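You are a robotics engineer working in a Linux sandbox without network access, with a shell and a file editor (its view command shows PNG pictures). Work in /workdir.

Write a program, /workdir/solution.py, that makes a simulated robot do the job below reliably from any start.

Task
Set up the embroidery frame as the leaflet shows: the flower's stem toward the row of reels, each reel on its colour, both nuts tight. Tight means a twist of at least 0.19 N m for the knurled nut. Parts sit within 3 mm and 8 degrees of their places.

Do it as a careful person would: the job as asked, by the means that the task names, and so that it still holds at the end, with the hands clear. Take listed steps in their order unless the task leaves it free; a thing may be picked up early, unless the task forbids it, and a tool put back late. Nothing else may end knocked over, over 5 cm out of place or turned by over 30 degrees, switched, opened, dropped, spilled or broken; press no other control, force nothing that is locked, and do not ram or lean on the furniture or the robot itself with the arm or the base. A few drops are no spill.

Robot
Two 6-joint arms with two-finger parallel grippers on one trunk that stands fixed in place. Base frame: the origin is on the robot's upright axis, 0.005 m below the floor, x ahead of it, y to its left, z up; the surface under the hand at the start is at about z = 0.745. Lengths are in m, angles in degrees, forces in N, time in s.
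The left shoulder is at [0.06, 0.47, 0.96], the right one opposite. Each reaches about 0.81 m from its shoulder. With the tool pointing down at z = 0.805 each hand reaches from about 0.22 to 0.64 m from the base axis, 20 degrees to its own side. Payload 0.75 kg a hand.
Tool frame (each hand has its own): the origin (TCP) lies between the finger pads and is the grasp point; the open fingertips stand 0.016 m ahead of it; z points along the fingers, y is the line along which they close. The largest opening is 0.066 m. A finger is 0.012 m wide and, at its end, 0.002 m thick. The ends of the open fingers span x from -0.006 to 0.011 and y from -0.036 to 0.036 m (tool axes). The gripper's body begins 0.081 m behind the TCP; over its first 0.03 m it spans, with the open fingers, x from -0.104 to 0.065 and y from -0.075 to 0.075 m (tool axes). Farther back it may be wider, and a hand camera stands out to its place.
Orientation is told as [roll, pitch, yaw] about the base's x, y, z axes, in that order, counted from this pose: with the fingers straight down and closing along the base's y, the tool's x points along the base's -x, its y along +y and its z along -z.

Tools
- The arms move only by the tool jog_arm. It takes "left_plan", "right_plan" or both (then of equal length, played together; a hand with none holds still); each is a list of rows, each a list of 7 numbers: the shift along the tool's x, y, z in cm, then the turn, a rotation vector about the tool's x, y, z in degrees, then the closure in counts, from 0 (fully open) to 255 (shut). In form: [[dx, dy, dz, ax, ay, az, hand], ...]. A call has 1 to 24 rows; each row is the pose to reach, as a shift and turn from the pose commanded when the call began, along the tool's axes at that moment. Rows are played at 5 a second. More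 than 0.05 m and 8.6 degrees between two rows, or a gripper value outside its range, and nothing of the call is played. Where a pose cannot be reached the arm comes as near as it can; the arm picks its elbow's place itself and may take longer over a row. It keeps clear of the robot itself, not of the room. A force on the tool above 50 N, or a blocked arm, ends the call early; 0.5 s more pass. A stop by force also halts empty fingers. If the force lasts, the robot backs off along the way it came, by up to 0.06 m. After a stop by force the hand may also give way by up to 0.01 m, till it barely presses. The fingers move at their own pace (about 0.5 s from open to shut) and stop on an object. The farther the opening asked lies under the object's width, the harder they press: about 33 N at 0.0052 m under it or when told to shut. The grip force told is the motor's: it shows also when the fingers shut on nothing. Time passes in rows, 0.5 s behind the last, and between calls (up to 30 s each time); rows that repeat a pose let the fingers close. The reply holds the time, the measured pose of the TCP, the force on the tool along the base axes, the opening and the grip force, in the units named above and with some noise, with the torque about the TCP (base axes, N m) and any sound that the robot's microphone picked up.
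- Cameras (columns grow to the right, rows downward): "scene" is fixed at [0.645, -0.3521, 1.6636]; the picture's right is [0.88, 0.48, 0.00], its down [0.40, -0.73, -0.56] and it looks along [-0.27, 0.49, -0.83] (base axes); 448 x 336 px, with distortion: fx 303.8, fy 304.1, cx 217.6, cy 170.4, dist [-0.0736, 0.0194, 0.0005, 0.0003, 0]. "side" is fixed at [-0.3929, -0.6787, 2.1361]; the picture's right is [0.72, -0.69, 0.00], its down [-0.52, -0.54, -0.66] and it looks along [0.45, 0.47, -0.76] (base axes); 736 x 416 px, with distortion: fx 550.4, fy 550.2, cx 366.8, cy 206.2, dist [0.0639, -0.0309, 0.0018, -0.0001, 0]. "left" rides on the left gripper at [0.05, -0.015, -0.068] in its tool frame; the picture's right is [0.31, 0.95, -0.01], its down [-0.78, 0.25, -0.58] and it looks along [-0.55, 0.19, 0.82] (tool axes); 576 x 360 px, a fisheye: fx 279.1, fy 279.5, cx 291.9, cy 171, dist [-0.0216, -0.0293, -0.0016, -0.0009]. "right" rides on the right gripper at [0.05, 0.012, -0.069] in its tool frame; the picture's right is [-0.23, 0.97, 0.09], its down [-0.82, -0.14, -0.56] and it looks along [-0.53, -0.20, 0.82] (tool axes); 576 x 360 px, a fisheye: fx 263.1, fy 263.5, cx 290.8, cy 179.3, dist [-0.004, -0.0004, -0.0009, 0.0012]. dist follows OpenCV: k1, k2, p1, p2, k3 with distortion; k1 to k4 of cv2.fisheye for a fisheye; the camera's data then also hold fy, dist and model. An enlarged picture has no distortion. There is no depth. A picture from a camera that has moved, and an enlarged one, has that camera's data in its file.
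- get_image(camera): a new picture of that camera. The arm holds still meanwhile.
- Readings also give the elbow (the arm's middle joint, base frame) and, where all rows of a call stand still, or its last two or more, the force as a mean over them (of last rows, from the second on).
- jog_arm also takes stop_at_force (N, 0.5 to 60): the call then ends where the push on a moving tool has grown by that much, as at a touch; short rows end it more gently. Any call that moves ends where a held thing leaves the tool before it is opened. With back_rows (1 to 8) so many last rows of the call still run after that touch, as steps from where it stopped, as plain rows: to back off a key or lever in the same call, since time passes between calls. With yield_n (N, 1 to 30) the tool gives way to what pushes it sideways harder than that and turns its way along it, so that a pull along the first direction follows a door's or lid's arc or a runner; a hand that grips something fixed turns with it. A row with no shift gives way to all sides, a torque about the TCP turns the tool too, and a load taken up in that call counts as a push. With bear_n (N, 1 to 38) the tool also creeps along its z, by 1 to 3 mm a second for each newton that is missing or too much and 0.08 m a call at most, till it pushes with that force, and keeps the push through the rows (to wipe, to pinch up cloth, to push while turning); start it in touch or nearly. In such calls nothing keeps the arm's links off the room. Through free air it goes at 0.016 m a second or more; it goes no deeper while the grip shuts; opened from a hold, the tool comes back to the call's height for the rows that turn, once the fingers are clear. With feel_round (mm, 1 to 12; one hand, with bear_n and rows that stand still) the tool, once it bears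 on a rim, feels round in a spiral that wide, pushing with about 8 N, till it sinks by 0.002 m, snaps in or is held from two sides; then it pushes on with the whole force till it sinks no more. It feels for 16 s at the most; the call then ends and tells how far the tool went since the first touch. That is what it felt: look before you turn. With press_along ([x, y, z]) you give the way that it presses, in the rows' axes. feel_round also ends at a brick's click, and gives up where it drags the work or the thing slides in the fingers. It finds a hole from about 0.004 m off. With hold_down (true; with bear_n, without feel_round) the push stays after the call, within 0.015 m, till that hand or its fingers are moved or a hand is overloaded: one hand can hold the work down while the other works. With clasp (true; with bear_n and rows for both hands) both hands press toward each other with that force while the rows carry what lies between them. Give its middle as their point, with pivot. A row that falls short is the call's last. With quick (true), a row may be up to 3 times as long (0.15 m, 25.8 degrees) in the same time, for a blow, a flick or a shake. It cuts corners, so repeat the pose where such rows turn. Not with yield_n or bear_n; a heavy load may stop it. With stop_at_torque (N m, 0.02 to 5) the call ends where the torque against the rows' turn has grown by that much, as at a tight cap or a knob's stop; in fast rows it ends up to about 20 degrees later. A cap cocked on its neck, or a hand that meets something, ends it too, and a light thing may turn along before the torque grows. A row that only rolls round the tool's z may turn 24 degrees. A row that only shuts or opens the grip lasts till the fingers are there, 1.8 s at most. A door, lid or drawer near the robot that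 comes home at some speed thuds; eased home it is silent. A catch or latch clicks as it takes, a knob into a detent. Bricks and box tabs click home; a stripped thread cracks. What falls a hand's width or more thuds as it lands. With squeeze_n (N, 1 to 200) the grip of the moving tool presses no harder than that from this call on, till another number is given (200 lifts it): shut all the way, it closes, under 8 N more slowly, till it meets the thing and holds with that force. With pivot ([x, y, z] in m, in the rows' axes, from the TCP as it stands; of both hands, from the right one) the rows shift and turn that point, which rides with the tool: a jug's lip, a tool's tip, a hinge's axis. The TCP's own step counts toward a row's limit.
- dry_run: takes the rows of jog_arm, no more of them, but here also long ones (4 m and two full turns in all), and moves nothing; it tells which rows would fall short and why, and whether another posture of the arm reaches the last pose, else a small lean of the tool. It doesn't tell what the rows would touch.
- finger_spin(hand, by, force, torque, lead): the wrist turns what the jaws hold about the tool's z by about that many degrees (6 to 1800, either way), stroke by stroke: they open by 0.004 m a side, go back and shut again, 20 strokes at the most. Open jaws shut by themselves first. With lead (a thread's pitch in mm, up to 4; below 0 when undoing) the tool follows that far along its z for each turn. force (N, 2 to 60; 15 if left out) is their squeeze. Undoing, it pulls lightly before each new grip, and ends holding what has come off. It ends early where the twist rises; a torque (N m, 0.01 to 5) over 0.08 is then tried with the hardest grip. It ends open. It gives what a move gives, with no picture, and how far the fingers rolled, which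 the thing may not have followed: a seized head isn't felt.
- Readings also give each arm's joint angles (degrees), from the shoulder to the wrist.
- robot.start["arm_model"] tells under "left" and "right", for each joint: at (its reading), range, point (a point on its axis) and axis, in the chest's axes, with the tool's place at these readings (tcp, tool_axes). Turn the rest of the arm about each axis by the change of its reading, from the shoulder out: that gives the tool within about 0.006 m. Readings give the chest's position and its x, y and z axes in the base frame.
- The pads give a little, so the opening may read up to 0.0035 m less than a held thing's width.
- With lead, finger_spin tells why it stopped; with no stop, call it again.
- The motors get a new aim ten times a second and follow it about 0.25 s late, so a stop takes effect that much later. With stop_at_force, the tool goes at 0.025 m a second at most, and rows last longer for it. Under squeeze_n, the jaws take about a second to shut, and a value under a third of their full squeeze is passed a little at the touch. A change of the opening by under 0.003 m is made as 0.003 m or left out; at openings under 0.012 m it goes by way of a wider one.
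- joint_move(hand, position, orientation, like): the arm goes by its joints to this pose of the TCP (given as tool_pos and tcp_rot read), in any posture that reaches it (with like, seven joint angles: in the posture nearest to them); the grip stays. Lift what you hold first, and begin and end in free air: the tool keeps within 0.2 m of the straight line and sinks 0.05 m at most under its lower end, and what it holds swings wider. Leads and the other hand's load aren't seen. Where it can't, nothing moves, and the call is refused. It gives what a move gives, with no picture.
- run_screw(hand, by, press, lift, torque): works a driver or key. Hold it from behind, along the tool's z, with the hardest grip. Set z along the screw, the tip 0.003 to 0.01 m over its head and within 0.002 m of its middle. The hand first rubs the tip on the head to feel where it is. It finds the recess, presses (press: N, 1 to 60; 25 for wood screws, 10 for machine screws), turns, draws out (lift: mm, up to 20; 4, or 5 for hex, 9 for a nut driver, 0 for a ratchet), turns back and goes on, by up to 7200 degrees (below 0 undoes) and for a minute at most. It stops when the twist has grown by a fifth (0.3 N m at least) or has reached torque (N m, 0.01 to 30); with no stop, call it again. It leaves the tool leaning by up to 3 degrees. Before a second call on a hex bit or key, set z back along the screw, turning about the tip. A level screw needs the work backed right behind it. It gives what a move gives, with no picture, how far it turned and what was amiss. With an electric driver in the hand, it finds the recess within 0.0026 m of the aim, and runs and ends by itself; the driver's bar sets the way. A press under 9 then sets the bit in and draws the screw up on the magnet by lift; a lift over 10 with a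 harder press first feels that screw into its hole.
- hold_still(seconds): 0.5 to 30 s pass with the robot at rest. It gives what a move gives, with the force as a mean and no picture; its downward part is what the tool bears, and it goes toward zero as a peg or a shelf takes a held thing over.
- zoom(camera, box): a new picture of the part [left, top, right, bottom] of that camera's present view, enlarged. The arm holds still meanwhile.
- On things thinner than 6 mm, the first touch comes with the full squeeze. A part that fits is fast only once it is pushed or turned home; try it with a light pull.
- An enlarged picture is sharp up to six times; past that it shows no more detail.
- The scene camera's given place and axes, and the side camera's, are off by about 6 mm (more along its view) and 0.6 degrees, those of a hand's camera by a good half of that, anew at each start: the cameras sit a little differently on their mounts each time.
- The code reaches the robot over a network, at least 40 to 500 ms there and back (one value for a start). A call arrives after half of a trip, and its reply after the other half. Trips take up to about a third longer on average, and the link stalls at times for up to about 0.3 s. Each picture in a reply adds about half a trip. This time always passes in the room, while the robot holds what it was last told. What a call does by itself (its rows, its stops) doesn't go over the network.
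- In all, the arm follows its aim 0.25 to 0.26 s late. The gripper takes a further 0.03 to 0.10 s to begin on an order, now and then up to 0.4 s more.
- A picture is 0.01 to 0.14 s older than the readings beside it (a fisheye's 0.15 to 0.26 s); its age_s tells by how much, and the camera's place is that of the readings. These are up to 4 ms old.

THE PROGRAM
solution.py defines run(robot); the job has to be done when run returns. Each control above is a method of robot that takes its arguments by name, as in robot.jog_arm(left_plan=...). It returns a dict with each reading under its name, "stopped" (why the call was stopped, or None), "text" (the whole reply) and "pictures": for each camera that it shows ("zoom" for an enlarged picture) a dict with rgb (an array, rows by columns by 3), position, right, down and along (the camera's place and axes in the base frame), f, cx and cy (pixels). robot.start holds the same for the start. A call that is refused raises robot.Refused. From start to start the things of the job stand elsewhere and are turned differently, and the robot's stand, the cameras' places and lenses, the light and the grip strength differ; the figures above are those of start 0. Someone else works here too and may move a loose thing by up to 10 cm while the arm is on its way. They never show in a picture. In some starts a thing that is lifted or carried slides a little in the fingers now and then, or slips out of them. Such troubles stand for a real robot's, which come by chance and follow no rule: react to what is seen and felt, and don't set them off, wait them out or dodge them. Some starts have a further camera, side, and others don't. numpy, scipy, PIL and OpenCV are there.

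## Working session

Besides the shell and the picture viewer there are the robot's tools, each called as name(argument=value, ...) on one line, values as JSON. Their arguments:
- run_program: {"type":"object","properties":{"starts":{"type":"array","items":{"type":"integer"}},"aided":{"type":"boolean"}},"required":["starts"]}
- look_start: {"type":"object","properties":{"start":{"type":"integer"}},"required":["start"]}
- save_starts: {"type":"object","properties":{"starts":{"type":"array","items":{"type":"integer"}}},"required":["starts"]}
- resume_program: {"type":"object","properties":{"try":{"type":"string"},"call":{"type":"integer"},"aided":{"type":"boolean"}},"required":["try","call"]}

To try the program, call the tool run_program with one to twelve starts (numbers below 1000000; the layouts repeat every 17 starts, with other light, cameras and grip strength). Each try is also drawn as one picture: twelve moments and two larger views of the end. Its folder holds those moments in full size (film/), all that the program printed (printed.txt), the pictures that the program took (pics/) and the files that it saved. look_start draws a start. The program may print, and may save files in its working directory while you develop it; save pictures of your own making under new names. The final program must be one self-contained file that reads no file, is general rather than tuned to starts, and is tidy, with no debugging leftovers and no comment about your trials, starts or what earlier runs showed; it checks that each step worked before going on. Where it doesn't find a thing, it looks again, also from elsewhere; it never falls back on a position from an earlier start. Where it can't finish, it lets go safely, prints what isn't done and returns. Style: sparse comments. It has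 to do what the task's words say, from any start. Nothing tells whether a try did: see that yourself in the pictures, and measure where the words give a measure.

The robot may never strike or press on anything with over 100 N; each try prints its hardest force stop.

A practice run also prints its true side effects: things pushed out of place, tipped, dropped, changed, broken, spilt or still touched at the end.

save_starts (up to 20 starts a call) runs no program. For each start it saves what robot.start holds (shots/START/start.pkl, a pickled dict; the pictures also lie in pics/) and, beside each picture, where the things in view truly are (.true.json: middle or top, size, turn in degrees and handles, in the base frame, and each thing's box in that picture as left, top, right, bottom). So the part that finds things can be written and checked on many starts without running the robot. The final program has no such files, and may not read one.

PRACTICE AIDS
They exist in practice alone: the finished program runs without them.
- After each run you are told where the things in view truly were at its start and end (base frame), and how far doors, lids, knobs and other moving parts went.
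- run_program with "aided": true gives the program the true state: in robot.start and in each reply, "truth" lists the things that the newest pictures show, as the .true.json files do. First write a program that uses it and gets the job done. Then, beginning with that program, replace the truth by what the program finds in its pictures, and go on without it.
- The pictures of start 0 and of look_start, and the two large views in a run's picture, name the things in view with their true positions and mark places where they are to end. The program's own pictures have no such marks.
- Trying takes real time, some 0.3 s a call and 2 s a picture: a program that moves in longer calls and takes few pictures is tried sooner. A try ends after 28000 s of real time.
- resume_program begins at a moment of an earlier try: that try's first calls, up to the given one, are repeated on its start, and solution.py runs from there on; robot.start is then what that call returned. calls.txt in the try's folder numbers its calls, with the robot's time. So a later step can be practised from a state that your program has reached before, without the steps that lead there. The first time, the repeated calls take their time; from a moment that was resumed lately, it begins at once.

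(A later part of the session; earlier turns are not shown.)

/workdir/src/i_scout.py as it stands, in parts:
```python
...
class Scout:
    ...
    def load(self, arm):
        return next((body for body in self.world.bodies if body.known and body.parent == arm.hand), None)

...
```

View /workdir/runs/049_start315/film.png

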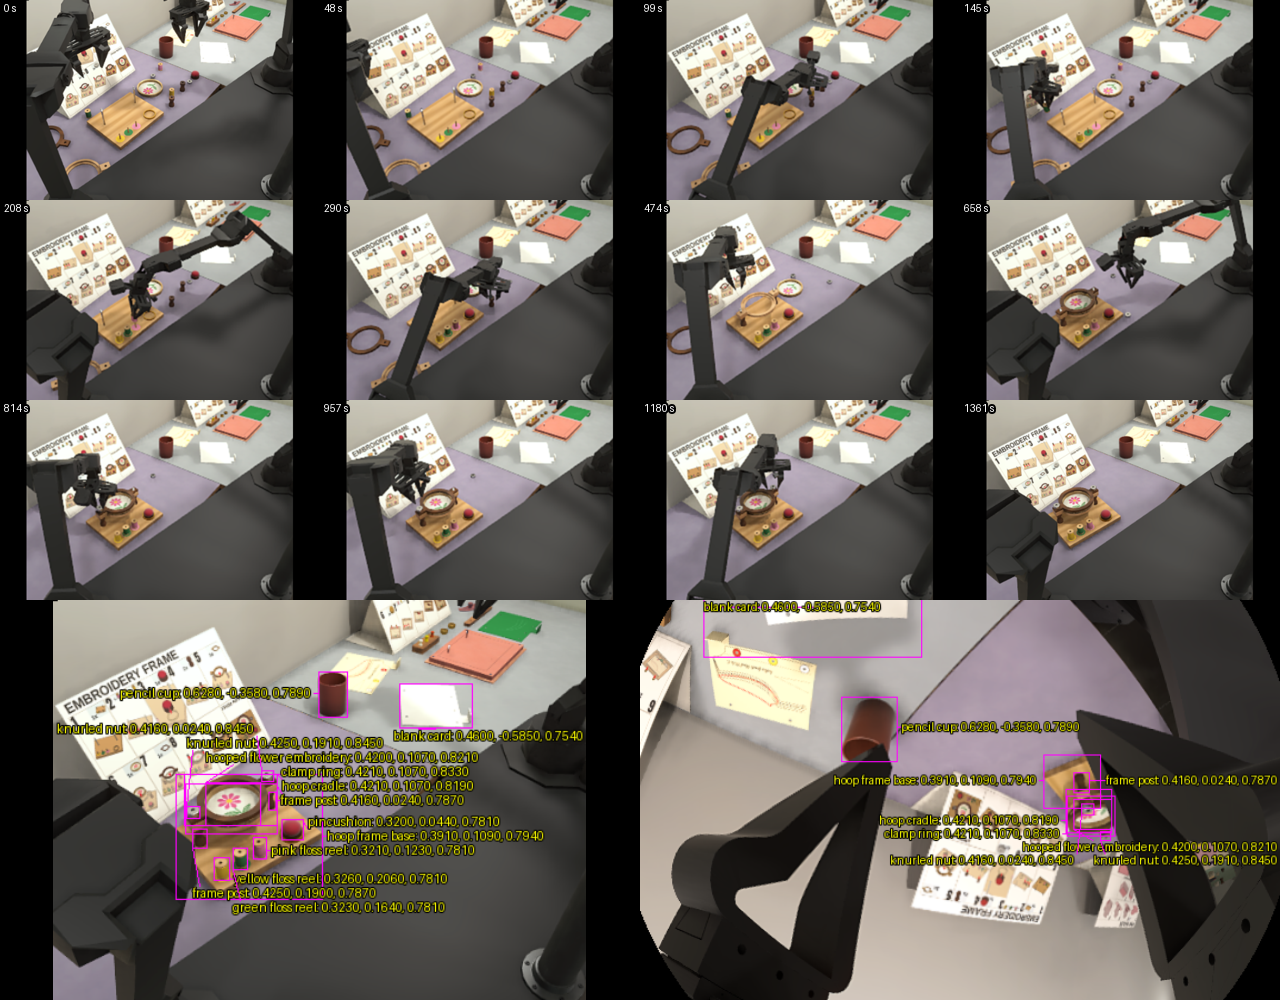

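run_program(starts=[324,325,326,327,328,329,330,331,332,333,334,335])

```text
start 324: the program ran to its end; ended at 1619 s after 789 calls; force stops 0; side effects: none; picture: runs/050_start324/film.png
truly, at the start (base frame, m): hoop frame base middle [0.494, 0.039, 0.806], turned -119.0 degrees; frame post middle [0.355, -0.245, 0.772], turned 156.0 degrees; frame post middle [0.255, -0.325, 0.772], turned -134.0 degrees; hoop cradle middle [0.51, 0.362, 0.756], turned -119.0 degrees; hooped flower embroidery middle [0.502, -0.223, 0.754], turned -71.0 degrees; clamp ring middle [0.731, 0.302, 0.751], turned 17.0 degrees; pink floss reel middle [0.34, -0.288, 0.765], turned 118.0 degrees; green floss reel middle [0.48, -0.384, 0.765], turned 94.0 degrees; yellow floss reel middle [0.298, -0.063, 0.765], turned -101.0 degrees; pincushion middle [0.385, -0.38, 0.765], turned 8.0 degrees; knurled nut middle [0.263, -0.22, 0.753], turned -66.0 degrees; knurled nut middle [0.34, -0.345, 0.753], turned 173.0 degrees; black thread cone middle [0.461, -0.56, 0.808], turned -163.0 degrees; blank card middle [0.231, -0.692, 0.758], turned -117.0 degrees; pattern card middle [0.481, -0.743, 0.758], turned -77.0 degrees
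truly, at the end (base frame, m): hoop frame base middle [0.494, 0.04, 0.806], turned -118.0 degrees; frame post middle [0.569, 0.108, 0.797], turned -142.0 degrees; frame post middle [0.479, -0.06, 0.797], turned 2.0 degrees; hoop cradle middle [0.524, 0.023, 0.835], turned 61.0 degrees; hooped flower embroidery middle [0.523, 0.025, 0.837], turned -118.0 degrees; clamp ring middle [0.523, 0.024, 0.851], turned 62.0 degrees; pink floss reel middle [0.474, 0.172, 0.791], turned -180.0 degrees; green floss reel middle [0.451, 0.13, 0.791], turned 125.0 degrees; yellow floss reel middle [0.428, 0.088, 0.791], turned -111.0 degrees; pincushion middle [0.388, 0.006, 0.79], turned 97.0 degrees; knurled nut middle [0.57, 0.108, 0.864], turned 19.0 degrees; knurled nut middle [0.479, -0.06, 0.864], turned -118.0 degrees; black thread cone middle [0.461, -0.56, 0.808], turned -163.0 degrees; blank card middle [0.231, -0.692, 0.758], turned -117.0 degrees
The frame is set up.

start 325: the program ran to its end; ended at 1640 s after 788 calls; force stops 0; side effects: none; picture: runs/050_start325/film.png
truly, at the start (base frame, m): hoop frame base middle [0.48, -0.008, 0.79], turned -108.0 degrees; frame post middle [0.293, -0.093, 0.76], turned 7.0 degrees; frame post middle [0.206, -0.373, 0.76], turned 160.0 degrees; hoop cradle middle [0.377, 0.298, 0.747], turned -96.0 degrees; hooped flower embroidery middle [0.461, -0.249, 0.745], turned -171.0 degrees; clamp ring middle [0.725, 0.225, 0.742], turned -38.0 degrees; pink floss reel middle [0.34, -0.237, 0.755], turned -144.0 degrees; green floss reel middle [0.254, -0.276, 0.755], turned 14.0 degrees; yellow floss reel middle [0.45, -0.446, 0.755], turned 149.0 degrees; pincushion middle [0.427, -0.391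, 0.754], turned -172.0 degrees; knurled nut middle [0.364, -0.399, 0.744], turned -169.0 degrees; knurled nut middle [0.27, -0.36, 0.744], turned 40.0 degrees; embroidery frame leaflet middle [0.677, -0.216, 0.87], turned -100.0 degrees
truly, at the end (base frame, m): hoop frame base middle [0.483, -0.004, 0.79], turned -115.0 degrees; frame post middle [0.545, 0.058, 0.783], turned 13.0 degrees; frame post middle [0.475, -0.093, 0.783], turned 75.0 degrees; hoop cradle middle [0.51, -0.017, 0.815], turned 65.0 degrees; hooped flower embroidery middle [0.511, -0.017, 0.817], turned -115.0 degrees; clamp ring middle [0.51, -0.017, 0.829], turned -115.0 degrees; pink floss reel middle [0.458, 0.109, 0.777], turned -47.0 degrees; green floss reel middle [0.441, 0.071, 0.777], turned -83.0 degrees; yellow floss reel middle [0.423, 0.033, 0.777], turned -125.0 degrees; pincushion middle [0.393, -0.04, 0.776], turned -122.0 degrees; knurled nut middle [0.545, 0.059, 0.841], turned -76.0 degrees; knurled nut middle [0.475, -0.093, 0.841], turned 157.0 degrees; pencil cup middle [0.514, 0.514, 0.785], turned -66.0 degrees; bead box middle [0.483, 0.709, 0.746], turned 87.0 degrees
The frame is set up.

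start 326: the program ran to its end; ended at 1344 s after 715 calls; force stops 0; side effects: none; picture: runs/050_start326/film.png
truly, at the start (base frame, m): hoop frame base middle [0.436, 0.092, 0.792], turned -82.0 degrees; frame post middle [0.454, -0.301, 0.759], turned -130.0 degrees; frame post middle [0.634, -0.282, 0.759], turned -114.0 degrees; hoop cradle middle [0.306, 0.342, 0.744], turned -66.0 degrees; hooped flower embroidery middle [0.57, -0.125, 0.741], turned -47.0 degrees; clamp ring middle [0.598, 0.41, 0.738], turned 45.0 degrees; pink floss reel middle [0.293, -0.003, 0.753], turned -71.0 degrees; green floss reel middle [0.517, -0.309, 0.753], turned 152.0 degrees; yellow floss reel middle [0.312, -0.061, 0.753], turned -66.0 degrees; pincushion middle [0.406, -0.086, 0.752], turned -154.0 degrees; knurled nut middle [0.416, -0.253, 0.741], turned -148.0 degrees; knurled nut middle [0.353, -0.282, 0.741], turned -55.0 degrees
truly, at the end (base frame, m): hoop frame base middle [0.434, 0.095, 0.792], turned -81.0 degrees; frame post middle [0.481, 0.01, 0.783], turned -45.0 degrees; frame post middle [0.453, 0.192, 0.783], turned -61.0 degrees; hoop cradle middle [0.467, 0.1, 0.819], turned 99.0 degrees; hooped flower embroidery middle [0.467, 0.1, 0.821], turned -81.0 degrees; clamp ring middle [0.467, 0.1, 0.835], turned 99.0 degrees; pink floss reel middle [0.343, 0.184, 0.777], turned -47.0 degrees; green floss reel middle [0.349, 0.139, 0.777], turned -49.0 degrees; yellow floss reel middle [0.357, 0.093, 0.777], turned -57.0 degrees; pincushion middle [0.374, 0.009, 0.777], turned -146.0 degrees; knurled nut middle [0.482, 0.009, 0.848], turned 134.0 degrees; knurled nut middle [0.453, 0.192, 0.848], turned -30.0 degrees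; grey thread cone middle [0.637, -0.394, 0.791], turned -31.0 degrees; blank card middle [0.501, -0.677, 0.746], turned -72.0 degrees
The frame is set up.

start 327: the program ran to its end; ended at 1602 s after 904 calls; force stops 0; side effects: none; picture: runs/050_start327/film.png
truly, at the start (base frame, m): hoop frame base middle [0.433, 0.048, 0.803], turned -79.0 degrees; frame post middle [0.56, -0.116, 0.768], turned -84.0 degrees; frame post middle [0.35, -0.311, 0.768], turned -62.0 degrees; hoop cradle middle [0.307, 0.343, 0.752], turned -105.0 degrees; hooped flower embroidery middle [0.611, 0.35, 0.749], turned 108.0 degrees; clamp ring middle [0.496, -0.264, 0.746], turned 124.0 degrees; yellow floss reel middle [0.304, -0.137, 0.761], turned 2.0 degrees; green floss reel middle [0.491, -0.126, 0.761], turned 28.0 degrees; pink floss reel middle [0.257, -0.218, 0.761], turned -65.0 degrees; pincushion middle [0.352, -0.174, 0.761], turned -43.0 degrees; knurled nut middle [0.362, -0.239, 0.749], turned -19.0 degrees; knurled nut middle [0.283, -0.33, 0.749], turned -133.0 degrees; embroidery frame leaflet middle [0.697, -0.054, 0.874], turned -88.0 degrees
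truly, at the end (base frame, m): hoop frame base middle [0.43, 0.042, 0.803], turned -80.0 degrees; frame post middle [0.481, -0.047, 0.794], turned -75.0 degrees; frame post middle [0.447, 0.144, 0.794], turned 7.0 degrees; hoop cradle middle [0.463, 0.049, 0.831], turned 100.0 degrees; hooped flower embroidery middle [0.463, 0.049, 0.833], turned -79.0 degrees; clamp ring middle [0.464, 0.049, 0.848], turned -80.0 degrees; yellow floss reel middle [0.33, 0.134, 0.787], turned -19.0 degrees; green floss reel middle [0.339, 0.087, 0.787], turned 38.0 degrees; pink floss reel middle [0.347, 0.039, 0.787], turned -145.0 degrees; pincushion middle [0.368, -0.05, 0.786], turned -48.0 degrees; knurled nut middle [0.446, 0.144, 0.861], turned 125.0 degrees; knurled nut middle [0.481, -0.046, 0.861], turned 87.0 degrees; grey thread cone middle [0.544, -0.516, 0.804], turned 150.0 degrees; blank card middle [0.426, -0.714, 0.754], turned -69.0 degrees
The frame is set up.

start 328: the program ran to its end; ended at 1503 s after 757 calls; force stops 0; side effects: none; picture: runs/050_start328/film.png
truly, at the start (base frame, m): hoop frame base middle [0.412, 0.07, 0.796], turned 172.0 degrees; frame post middle [0.41, -0.308, 0.761], turned -61.0 degrees; frame post middle [0.388, -0.146, 0.761], turned -18.0 degrees; hoop cradle middle [0.361, 0.332, 0.745], turned -106.0 degrees; hooped flower embroidery middle [0.513, -0.183, 0.743], turned -63.0 degrees; clamp ring middle [0.567, 0.362, 0.74], turned -46.0 degrees; green floss reel middle [0.397, -0.209, 0.755], turned 39.0 degrees; yellow floss reel middle [0.306, -0.108, 0.755], turned 176.0 degrees; pink floss reel middle [0.376, -0.371, 0.755], turned -121.0 degrees; pincushion middle [0.323, -0.287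, 0.754], turned -2.0 degrees; knurled nut middle [0.396, -0.253, 0.743], turned 138.0 degrees; knurled nut middle [0.471, -0.3, 0.743], turned -12.0 degrees; embroidery frame leaflet middle [0.726, -0.061, 0.867], turned -90.0 degrees; black thread cone middle [0.499, -0.511, 0.796], turned -155.0 degrees
truly, at the end (base frame, m): hoop frame base middle [0.414, 0.073, 0.796], turned 172.0 degrees; frame post middle [0.505, 0.026, 0.787], turned 37.0 degrees; frame post middle [0.314, 0.052, 0.787], turned 4.0 degrees; hoop cradle middle [0.409, 0.039, 0.825], turned -8.0 degrees; hooped flower embroidery middle [0.409, 0.039, 0.827], turned 171.0 degrees; clamp ring middle [0.409, 0.039, 0.841], turned -8.0 degrees; green floss reel middle [0.531, 0.138, 0.781], turned 45.0 degrees; yellow floss reel middle [0.483, 0.145, 0.781], turned -162.0 degrees; pink floss reel middle [0.436, 0.151, 0.781], turned -86.0 degrees; pincushion middle [0.346, 0.159, 0.78], turned 94.0 degrees; knurled nut middle [0.314, 0.052, 0.854], turned 59.0 degrees; knurled nut middle [0.504, 0.026, 0.854], turned 14.0 degrees; black thread cone middle [0.499, -0.511, 0.796], turned -155.0 degrees; blank card middle [0.361, -0.663, 0.748], turned -81.0 degrees; pencil cup middle [0.555, 0.596, 0.782], turned -145.0 degrees
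The frame is set up.

start 329: the program ran to its end; ended at 1424 s after 643 calls; force stops 0; side effects: none; picture: runs/050_start329/film.png
truly, at the start (base frame, m): hoop frame base middle [0.42, 0.202, 0.788], turned -75.0 degrees; frame post middle [0.304, -0.047, 0.757], turned -108.0 degrees; frame post middle [0.595, -0.139, 0.757], turned -97.0 degrees; hoop cradle middle [0.306, 0.451, 0.743], turned -89.0 degrees; hooped flower embroidery middle [0.599, 0.521, 0.741], turned -41.0 degrees; clamp ring middle [0.523, -0.012, 0.738], turned 54.0 degrees; yellow floss reel middle [0.349, -0.081, 0.752], turned -66.0 degrees; pink floss reel middle [0.487, -0.147, 0.752], turned 4.0 degrees; green floss reel middle [0.419, -0.071, 0.752], turned 140.0 degrees; pincushion middle [0.406, -0.161, 0.751], turned -94.0 degrees; knurled nut middle [0.288, 0.047, 0.741], turned -172.0 degrees; knurled nut middle [0.338, -0.163, 0.741], turned -30.0 degrees; blank card middle [0.428, -0.539, 0.746], turned -119.0 degrees; pencil cup middle [0.328, 0.708, 0.781], turned -125.0 degrees; pin block middle [0.696, -0.774, 0.743], turned -82.0 degrees; pattern card middle [0.733, -0.502, 0.746], turned -76.0 degrees
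truly, at the end (base frame, m): hoop frame base middle [0.417, 0.2, 0.788], turned -76.0 degrees; frame post middle [0.427, 0.291, 0.78], turned -63.0 degrees; frame post middle [0.468, 0.123, 0.78], turned -27.0 degrees; hoop cradle middle [0.447, 0.207, 0.814], turned -76.0 degrees; hooped flower embroidery middle [0.448, 0.208, 0.816], turned -77.0 degrees; clamp ring middle [0.448, 0.208, 0.829], turned 104.0 degrees; yellow floss reel middle [0.325, 0.276, 0.775], turned -110.0 degrees; pink floss reel middle [0.335, 0.234, 0.775], turned 4.0 degrees; green floss reel middle [0.345, 0.193, 0.775], turned -131.0 degrees; pincushion middle [0.368, 0.115, 0.774], turned -20.0 degrees; knurled nut middle [0.427, 0.291, 0.84], turned -6.0 degrees; knurled nut middle [0.468, 0.124, 0.84], turned 115.0 degrees; blank card middle [0.428, -0.539, 0.746], turned -119.0 degrees; pencil cup middle [0.328, 0.708, 0.781], turned -125.0 degrees
The frame is set up.

start 330: the program ran to its end; ended at 1537 s after 714 calls; force stops 0; side effects: none; picture: runs/050_start330/film.png
truly, at the start (base frame, m): hoop frame base middle [0.471, 0.04, 0.791], turned -102.0 degrees; frame post middle [0.43, -0.326, 0.759], turned 98.0 degrees; frame post middle [0.372, -0.151, 0.759], turned -13.0 degrees; hoop cradle middle [0.391, 0.332, 0.744], turned -96.0 degrees; hooped flower embroidery middle [0.504, -0.199, 0.742], turned -67.0 degrees; clamp ring middle [0.658, 0.327, 0.739], turned -174.0 degrees; green floss reel middle [0.272, -0.307, 0.753], turned 37.0 degrees; pink floss reel middle [0.337, -0.119, 0.753], turned -121.0 degrees; yellow floss reel middle [0.328, -0.185, 0.753], turned -130.0 degrees; pincushion middle [0.295, -0.231, 0.752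], turned 2.0 degrees; knurled nut middle [0.283, -0.09, 0.741], turned 99.0 degrees; knurled nut middle [0.349, -0.278, 0.741], turned -170.0 degrees; embroidery frame leaflet middle [0.718, -0.057, 0.867], turned -96.0 degrees
truly, at the end (base frame, m): hoop frame base middle [0.473, 0.034, 0.791], turned -99.0 degrees; frame post middle [0.492, -0.058, 0.782], turned 179.0 degrees; frame post middle [0.518, 0.117, 0.782], turned -22.0 degrees; hoop cradle middle [0.505, 0.029, 0.817], turned 81.0 degrees; hooped flower embroidery middle [0.506, 0.029, 0.819], turned -99.0 degrees; clamp ring middle [0.505, 0.029, 0.832], turned 81.0 degrees; green floss reel middle [0.415, 0.142, 0.776], turned 139.0 degrees; pink floss reel middle [0.409, 0.1, 0.776], turned -149.0 degrees; yellow floss reel middle [0.402, 0.055, 0.776], turned -49.0 degrees; pincushion middle [0.392, -0.028, 0.776], turned 23.0 degrees; knurled nut middle [0.519, 0.117, 0.844], turned 153.0 degrees; knurled nut middle [0.491, -0.059, 0.844], turned -79.0 degrees; black thread cone middle [0.423, 0.607, 0.794], turned -134.0 degrees; blank card middle [0.273, -0.67, 0.747], turned -85.0 degrees
The frame is set up.

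start 331: the program ran to its end; ended at 1448 s after 735 calls; force stops 0; side effects: none; picture: runs/050_start331/film.png
truly, at the start (base frame, m): hoop frame base middle [0.463, 0.057, 0.808], turned -99.0 degrees; frame post middle [0.415, -0.317, 0.774], turned -176.0 degrees; frame post middle [0.388, -0.241, 0.774], turned 95.0 degrees; hoop cradle middle [0.4, 0.357, 0.758], turned -98.0 degrees; hooped flower embroidery middle [0.528, -0.195, 0.756], turned -105.0 degrees; clamp ring middle [0.592, 0.307, 0.753], turned -107.0 degrees; yellow floss reel middle [0.563, -0.357, 0.767], turned 157.0 degrees; green floss reel middle [0.288, -0.342, 0.767], turned 160.0 degrees; pink floss reel middle [0.406, -0.186, 0.767], turned 174.0 degrees; pincushion middle [0.393, -0.369, 0.767], turned 24.0 degrees; knurled nut middle [0.333, -0.174, 0.755], turned -129.0 degrees; knurled nut middle [0.351, -0.329, 0.755], turned 59.0 degrees
truly, at the end (base frame, m): hoop frame base middle [0.458, 0.057, 0.808], turned -99.0 degrees; frame post middle [0.507, 0.145, 0.799], turned -155.0 degrees; frame post middle [0.478, -0.042, 0.799], turned 72.0 degrees; hoop cradle middle [0.492, 0.051, 0.836], turned 81.0 degrees; hooped flower embroidery middle [0.492, 0.052, 0.838], turned -99.0 degrees; clamp ring middle [0.492, 0.051, 0.852], turned -99.0 degrees; yellow floss reel middle [0.396, 0.174, 0.793], turned -106.0 degrees; green floss reel middle [0.389, 0.127, 0.793], turned 77.0 degrees; pink floss reel middle [0.381, 0.08, 0.793], turned 136.0 degrees; pincushion middle [0.371, -0.009, 0.792], turned 90.0 degrees; knurled nut middle [0.506, 0.146, 0.865], turned -43.0 degrees; knurled nut middle [0.478, -0.042, 0.865], turned -163.0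 degrees; blank card middle [0.382, -0.673, 0.76], turned -89.0 degrees
The frame is set up.

start 332: the program ran to its end; ended at 1439 s after 635 calls; force stops 0; side effects: none; picture: runs/050_start332/film.png
truly, at the start (base frame, m): hoop frame base middle [0.379, 0.101, 0.794], turned -84.0 degrees; frame post middle [0.318, -0.097, 0.765], turned 16.0 degrees; frame post middle [0.357, -0.204, 0.765], turned -48.0 degrees; hoop cradle middle [0.265, 0.37, 0.751], turned -108.0 degrees; hooped flower embroidery middle [0.464, -0.101, 0.749], turned 17.0 degrees; clamp ring middle [0.503, 0.391, 0.746], turned 35.0 degrees; yellow floss reel middle [0.365, -0.143, 0.759], turned 95.0 degrees; green floss reel middle [0.501, 0.201, 0.759], turned -135.0 degrees; pink floss reel middle [0.547, -0.242, 0.759], turned -99.0 degrees; pincushion middle [0.385, -0.322, 0.758], turned 2.0 degrees; knurled nut middle [0.37, -0.267, 0.748], turned -90.0 degrees; knurled nut middle [0.524, -0.173, 0.748], turned 14.0 degrees; embroidery frame leaflet middle [0.676, 0.082, 0.874], turned -78.0 degrees
truly, at the end (base frame, m): hoop frame base middle [0.381, 0.109, 0.794], turned -85.0 degrees; frame post middle [0.404, 0.195, 0.787], turned 21.0 degrees; frame post middle [0.418, 0.029, 0.787], turned -82.0 degrees; hoop cradle middle [0.411, 0.112, 0.819], turned -85.0 degrees; hooped flower embroidery middle [0.411, 0.113, 0.821], turned -86.0 degrees; clamp ring middle [0.411, 0.111, 0.833], turned -85.0 degrees; yellow floss reel middle [0.303, 0.196, 0.781], turned 40.0 degrees; green floss reel middle [0.307, 0.155, 0.781], turned -130.0 degrees; pink floss reel middle [0.311, 0.113, 0.781], turned -49.0 degrees; pincushion middle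 [0.321, 0.035, 0.781], turned 112.0 degrees; knurled nut middle [0.418, 0.029, 0.845], turned -126.0 degrees; knurled nut middle [0.404, 0.195, 0.845], turned 161.0 degrees; blank card middle [0.46, -0.585, 0.754], turned -47.0 degrees; pencil cup middle [0.628, -0.358, 0.789], turned -166.0 degrees
The frame is set up.

start 333: the program ran to its end; ended at 1474 s after 644 calls; force stops 0; side effects: none; picture: runs/050_start333/film.png
truly, at the start (base frame, m): hoop frame base middle [0.394, -0.106, 0.802], turned -90.0 degrees; frame post middle [0.39, -0.445, 0.771], turned -83.0 degrees; frame post middle [0.265, -0.34, 0.771], turned -64.0 degrees; hoop cradle middle [0.306, 0.208, 0.756], turned -78.0 degrees; hooped flower embroidery middle [0.52, -0.36, 0.754], turned -46.0 degrees; clamp ring middle [0.543, 0.224, 0.751], turned 48.0 degrees; yellow floss reel middle [0.545, -0.117, 0.765], turned 1.0 degrees; green floss reel middle [0.35, -0.276, 0.765], turned 51.0 degrees; pink floss reel middle [0.384, -0.337, 0.765], turned 27.0 degrees; pincushion middle [0.402, -0.277, 0.764], turned 87.0 degrees; knurled nut middle [0.387, -0.514, 0.754], turned -93.0 degrees; knurled nut middle [0.455, -0.491, 0.754], turned 178.0 degrees; embroidery frame leaflet middle [0.695, -0.173, 0.879], turned -86.0 degrees; pencil cup middle [0.68, 0.132, 0.794], turned -178.0 degrees
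truly, at the end (base frame, m): hoop frame base middle [0.39, -0.105, 0.802], turned -90.0 degrees; frame post middle [0.423, -0.018, 0.794], turned -8.0 degrees; frame post middle [0.422, -0.193, 0.794], turned -79.0 degrees; hoop cradle middle [0.422, -0.106, 0.828], turned 89.0 degrees; hooped flower embroidery middle [0.423, -0.106, 0.83], turned -90.0 degrees; clamp ring middle [0.422, -0.105, 0.843], turned 90.0 degrees; yellow floss reel middle [0.317, -0.008, 0.788], turned -29.0 degrees; green floss reel middle [0.317, -0.052, 0.788], turned 96.0 degrees; pink floss reel middle [0.318, -0.095, 0.788], turned 58.0 degrees; pincushion middle [0.321, -0.177, 0.787], turned 87.0 degrees; knurled nut middle [0.421, -0.193, 0.855], turned 142.0 degrees; knurled nut middle [0.422, -0.018, 0.855], turned 112.0 degrees; bead box middle [0.263, 0.634, 0.766], turned -78.0 degrees; chalk box middle [0.373, 0.642, 0.755], turned -170.0 degrees; mailer leaflet middle [0.639, 0.594, 0.879], turned -86.0 degrees; pink mailer right inner wall middle [0.32, 0.745, 0.748], turned to 0.0 degrees (shut 90.0, open 0.0)
truly, parts that move: pink mailer right inner wall turns from 90 (shut) to 0 (open) degrees: 0 at the start, 0 to 0 on the way, 0 at the end
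The frame is set up.

start 334: the program ran to its end; ended at 1127 s after 641 calls; force stops 0; side effects: none; picture: runs/050_start334/film.png
truly, at the start (base frame, m): hoop frame base middle [0.453, -0.122, 0.789], turned -78.0 degrees; frame post middle [0.39, -0.531, 0.757], turned -85.0 degrees; frame post middle [0.52, -0.526, 0.757], turned -98.0 degrees; hoop cradle middle [0.362, 0.163, 0.743], turned -83.0 degrees; hooped flower embroidery middle [0.6, -0.316, 0.74], turned -85.0 degrees; clamp ring middle [0.559, 0.218, 0.737], turned 109.0 degrees; pink floss reel middle [0.414, -0.312, 0.751], turned -68.0 degrees; green floss reel middle [0.479, -0.337, 0.751], turned -157.0 degrees; yellow floss reel middle [0.43, -0.418, 0.751], turned -93.0 degrees; pincushion middle [0.634, -0.223, 0.751], turned 20.0 degrees; knurled nut middle [0.646, -0.488, 0.74], turned 38.0 degrees; knurled nut middle [0.567, -0.489, 0.74], turned 162.0 degrees
truly, at the end (base frame, m): hoop frame base middle [0.451, -0.121, 0.789], turned -77.0 degrees; frame post middle [0.501, -0.2, 0.781], turned -55.0 degrees; frame post middle [0.462, -0.028, 0.781], turned -10.0 degrees; hoop cradle middle [0.481, -0.114, 0.815], turned -77.0 degrees; hooped flower embroidery middle [0.482, -0.114, 0.817], turned -78.0 degrees; clamp ring middle [0.482, -0.115, 0.83], turned 103.0 degrees; pink floss reel middle [0.357, -0.041, 0.775], turned -57.0 degrees; green floss reel middle [0.366, -0.084, 0.775], turned -131.0 degrees; yellow floss reel middle [0.376, -0.127, 0.775], turned -3.0 degrees; pincushion middle [0.399, -0.208, 0.774], turned 78.0 degrees; knurled nut middle [0.501, -0.201, 0.843], turned 67.0 degrees; knurled nut middle [0.462, -0.027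, 0.843], turned -138.0 degrees; chalk box middle [0.362, 0.61, 0.754], turned -164.0 degrees; bead box middle [0.253, 0.591, 0.741], turned -72.0 degrees; mailer leaflet middle [0.631, 0.586, 0.865], turned -80.0 degrees; pink mailer right inner wall middle [0.299, 0.707, 0.734], turned to 0.0 degrees (shut 90.0, open 0.0)
truly, parts that move: pink mailer right inner wall turns from 90 (shut) to 0 (open) degrees: 0 at the start, 0 to 0 on the way, 0 at the end
The frame is set up.

start 335: the program ran to its end; ended at 1864 s after 874 calls; force stops 0; side effects: none; picture: runs/050_start335/film.png
truly, at the start (base frame, m): hoop frame base middle [0.473, 0.049, 0.803], turned 174.0 degrees; frame post middle [0.343, -0.183, 0.769], turned -107.0 degrees; frame post middle [0.31, -0.242, 0.769], turned -120.0 degrees; hoop cradle middle [0.434, 0.348, 0.754], turned -83.0 degrees; hooped flower embroidery middle [0.713, 0.37, 0.752], turned -7.0 degrees; clamp ring middle [0.533, -0.218, 0.748], turned 84.0 degrees; green floss reel middle [0.457, -0.379, 0.763], turned 5.0 degrees; pink floss reel middle [0.422, -0.236, 0.763], turned 153.0 degrees; yellow floss reel middle [0.583, -0.377, 0.763], turned 61.0 degrees; pincushion middle [0.371, -0.358, 0.762], turned -11.0 degrees; knurled nut middle [0.362, -0.287, 0.751], turned -85.0 degrees; knurled nut middle [0.431, -0.139, 0.751], turned 44.0 degrees; embroidery frame leaflet middle [0.762, -0.068, 0.876], turned -96.0 degrees
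truly, at the end (base frame, m): hoop frame base middle [0.477, 0.055, 0.803], turned 175.0 degrees; frame post middle [0.567, 0.014, 0.794], turned 174.0 degrees; frame post middle [0.382, 0.029, 0.794], turned -139.0 degrees; hoop cradle middle [0.475, 0.022, 0.83], turned -5.0 degrees; hooped flower embroidery middle [0.475, 0.022, 0.832], turned 175.0 degrees; clamp ring middle [0.475, 0.022, 0.846], turned 175.0 degrees; green floss reel middle [0.587, 0.125, 0.788], turned 105.0 degrees; pink floss reel middle [0.54, 0.128, 0.788], turned -124.0 degrees; yellow floss reel middle [0.495, 0.132, 0.788], turned 147.0 degrees; pincushion middle [0.406, 0.134, 0.787], turned 29.0 degrees; knurled nut middle [0.382, 0.029, 0.859], turned -108.0 degrees; knurled nut middle [0.567, 0.014, 0.859], turned -151.0 degrees; grey thread cone middle [0.545, 0.572, 0.801], turned 110.0 degrees; blank card middle [0.334, -0.713, 0.756], turned -90.0 degrees
The frame is set up.
```

```bash
cd /workdir && ls runs/050_start324/film runs/050_start324/pics | head -40; ls runs/050_start324/pics | tail -12; for s in 324 325 326 327 328 329 330 331 332 333 334 335; do echo "$s: $(cat runs/050_start$s/printed.txt | tr '\n' '|' | cut -c1-200)"; done; cmp solution.py runs/050_start324/solution.py && echo same; grep -nE "open\(|np\.load|imread|imwrite|\.save\(|pickle|truth|import " solution.py; echo ---; grep -nE "#" solution.py | head -60
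```

```text
runs/050_start324/film:
00_0s.png
01_55s.png
02_92s.png
03_159s.png
04_257s.png
05_362s.png
06_563s.png
07_749s.png
08_928s.png
09_1146s.png
10_1344s.png
11_1619s.png

runs/050_start324/pics:
000_left.json
000_left.png
000_right.json
000_right.png
000_scene.json
000_scene.png
000_side.json
000_side.png
008_zoom.json
008_zoom.png
009_zoom.json
009_zoom.png
012_left.json
012_left.png
015_left.json
015_left.png
018_left.json
018_left.png
021_left.json
021_left.png
024_left.json
024_left.png
025_zoom.json
025_zoom.png
031_right.json
820_right.json
820_right.png
831_right.json
831_right.png
838_right.json
838_right.png
845_right.json
845_right.png
846_right.json
846_right.png
850_left.json
850_left.png
324: The frame is set up.|
325: The frame is set up.|
326: The frame is set up.|
327: The frame is set up.|
328: The frame is set up.|
329: The frame is set up.|
330: The frame is set up.|
331: The frame is set up.|
332: The frame is set up.|
333: The frame is set up.|
334: The frame is set up.|
335: The frame is set up.|
same
6:import collections
7:import contextlib
8:import functools
9:import itertools
11:import cv2
12:import numpy as np
13:from scipy.spatial.transform import Rotation
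---
22:# ---------------------------------------------------------------- geometry
109:# ---------------------------------------------------------------- kinematics
147:# ---------------------------------------------------------------- pictures
199:# ---------------------------------------------------------------- solids
324:# ---------------------------------------------------------------- the kit, in mm at its nominal size
339:# The petals, leaves and stem as ellipses: the foci and width of each, and how much redder than the cloth it is.
397:# The small parts as they are lit when they have fallen over.
418:# ---------------------------------------------------------------- edges
471:        # Either side of an edge may lie in shadow, but a finger's outline is always stark.
482:        # Beside a mirror, any step will do.
499:# ---------------------------------------------------------------- the estimate of the scene
785:                # The few edges that tell how a round thing is turned have to match as well.
833:# ---------------------------------------------------------------- finding things
835:# For each kind: the height of the face that is sought, the grid (mm), the turns tried (degrees), its telling colour.
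1010:        # Much in a room is as brown as a post.
1068:# ---------------------------------------------------------------- moving the arms
1190:            # A nearly straight arm misses erratically.
1242:                # The tool's reading is finer than those of the joints.
1270:# ---------------------------------------------------------------- planning
1275:# For each kind: how high above its foot the fingertips end (mm), and into how many equal turns its places divide.
1534:# ---------------------------------------------------------------- looking about
1712:# ---------------------------------------------------------------- the job
1716:# The points of the wide parts that each have to sink for the part to be on.
1719:# A part's place on the base, and the height of the pin or rim over which it goes there, in mm.
```

View /workdir/runs/050_start328/film.png

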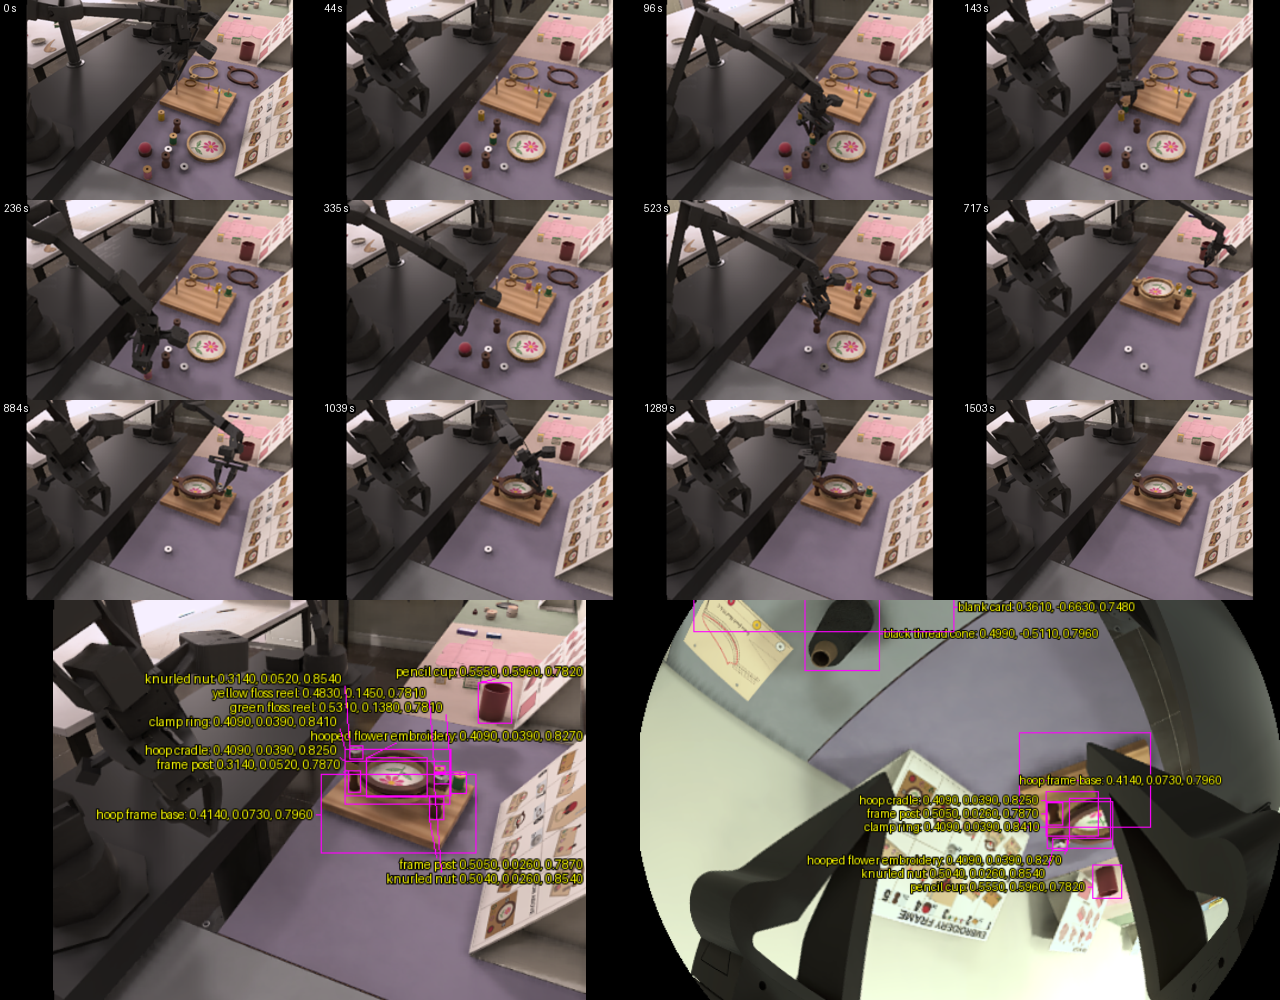

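```bash
cd /workdir && cat runs/050_start324/pics/850_left.json | head -c 900; echo; cat > /tmp/sheet.py <<'E'
import json,glob,os,numpy as np,cv2
B={324:([0.494,0.039,0.806],-119,[0.494,0.04],-118),325:([0.48,-0.008,0.79],-108,[0.483,-0.004],-115),326:([0.436,0.092,0.792],-82,[0.434,0.095],-81),
327:([0.433,0.048,0.803],-79,[0.43,0.042],-80),328:([0.412,0.07,0.796],172,[0.414,0.073],172),329:([0.42,0.202,0.788],-75,[0.417,0.2],-76),
330:([0.471,0.04,0.791],-102,[0.473,0.034],-99),331:([0.463,0.057,0.808],-99,[0.458,0.057],-99),332:([0.379,0.101,0.794],-84,[0.381,0.109],-85),
333:([0.394,-0.106,0.802],-90,[0.39,-0.105],-90),334:([0.453,-0.122,0.789],-78,[0.451,-0.121],-77),335:([0.473,0.049,0.803],174,[0.477,0.055],175)}
def warp(f,c,z,yaw):
    j=json.load(open(f[:-4]+'.json')); im=cv2.imread(f)
    a=np.radians(yaw); u,v=np.meshgrid(np.linspace(-.18,.18,320),np.linspace(.14,-.15,250))
    P=np.stack([c[0]+u*np.cos(a)-v*np.sin(a),c[1]+u*np.sin(a)+v*np.cos(a),0*u+z],-1)-np.array(j['position'])
    x,y,w=P@j['right'],P@j['down'],P@j['along']
    if 'fish' in str(j.get('model')):
        r=np.hypot(x,y);t=np.arctan2(r,w);k=j['dist'];t=t*(1+k[0]*t**2+k[1]*t**4+k[2]*t**6+k[3]*t**8);x,y=x/r*t,y/r*t
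    else: x,y=x/w,y/w
    return cv2.remap(im,(j['f']*x+j['cx']).astype('f4'),(j['f']*y+j['cy']).astype('f4'),cv2.INTER_LINEAR)
T=[]
for s,(c,y,e,ye) in B.items():
    fs=sorted(glob.glob(f'runs/050_start{s}/pics/*.png'),key=lambda f:int(os.path.basename(f).split('_')[0]))
    hand=[f for f in fs if 'left' in f or 'right' in f]
    sc=lambda im:(im[150:].max(-1)>70).mean()+0.5*(im.max(-1)>70).mean()
    a=max((warp(f,c,c[2]-.028,y) for f in hand[2:7]),key=sc)
    b=max((warp(f,e,c[2]-.01,ye) for f in hand[-8:]),key=sc)
    t=np.hstack([a,b]);cv2.putText(t,str(s),(4,18),0,.6,(0,255,255),2);T.append(t)
cv2.imwrite('/tmp/check_050.png',np.vstack([np.hstack(T[i:i+2]) for i in range(0,12,2)]))
E
python3 /tmp/sheet.py
```

```text
{"position": [0.3214, 0.1359, 1.119], "right": [0.4742, 0.8804, 0.0096], "down": [0.6916, -0.3792, 0.6147], "along": [0.5448, -0.2849, -0.7887], "f": 285.1, "cx": 270.7, "cy": 174.6, "fy": 285.6, "dist": [-0.0197, -0.0114, -0.0052, -0.0], "model": "fisheye", "age_s": 0.211}
```

View /tmp/check_050.png

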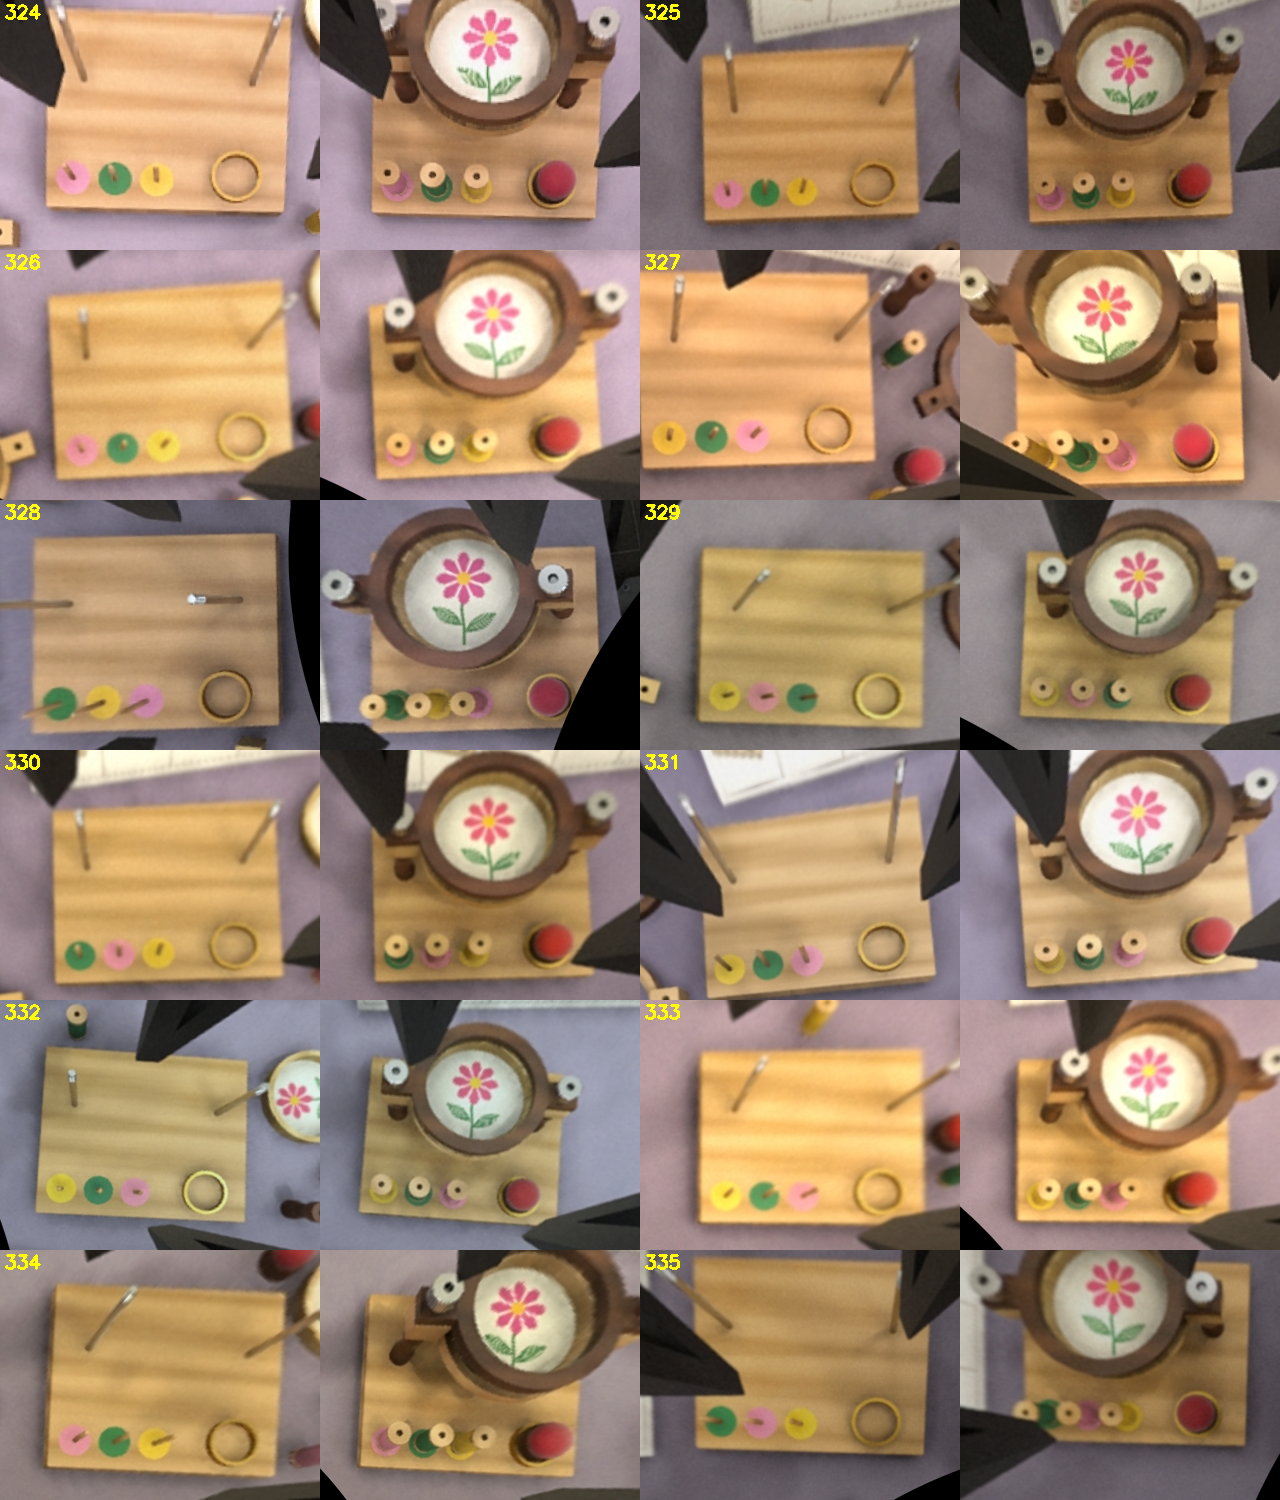

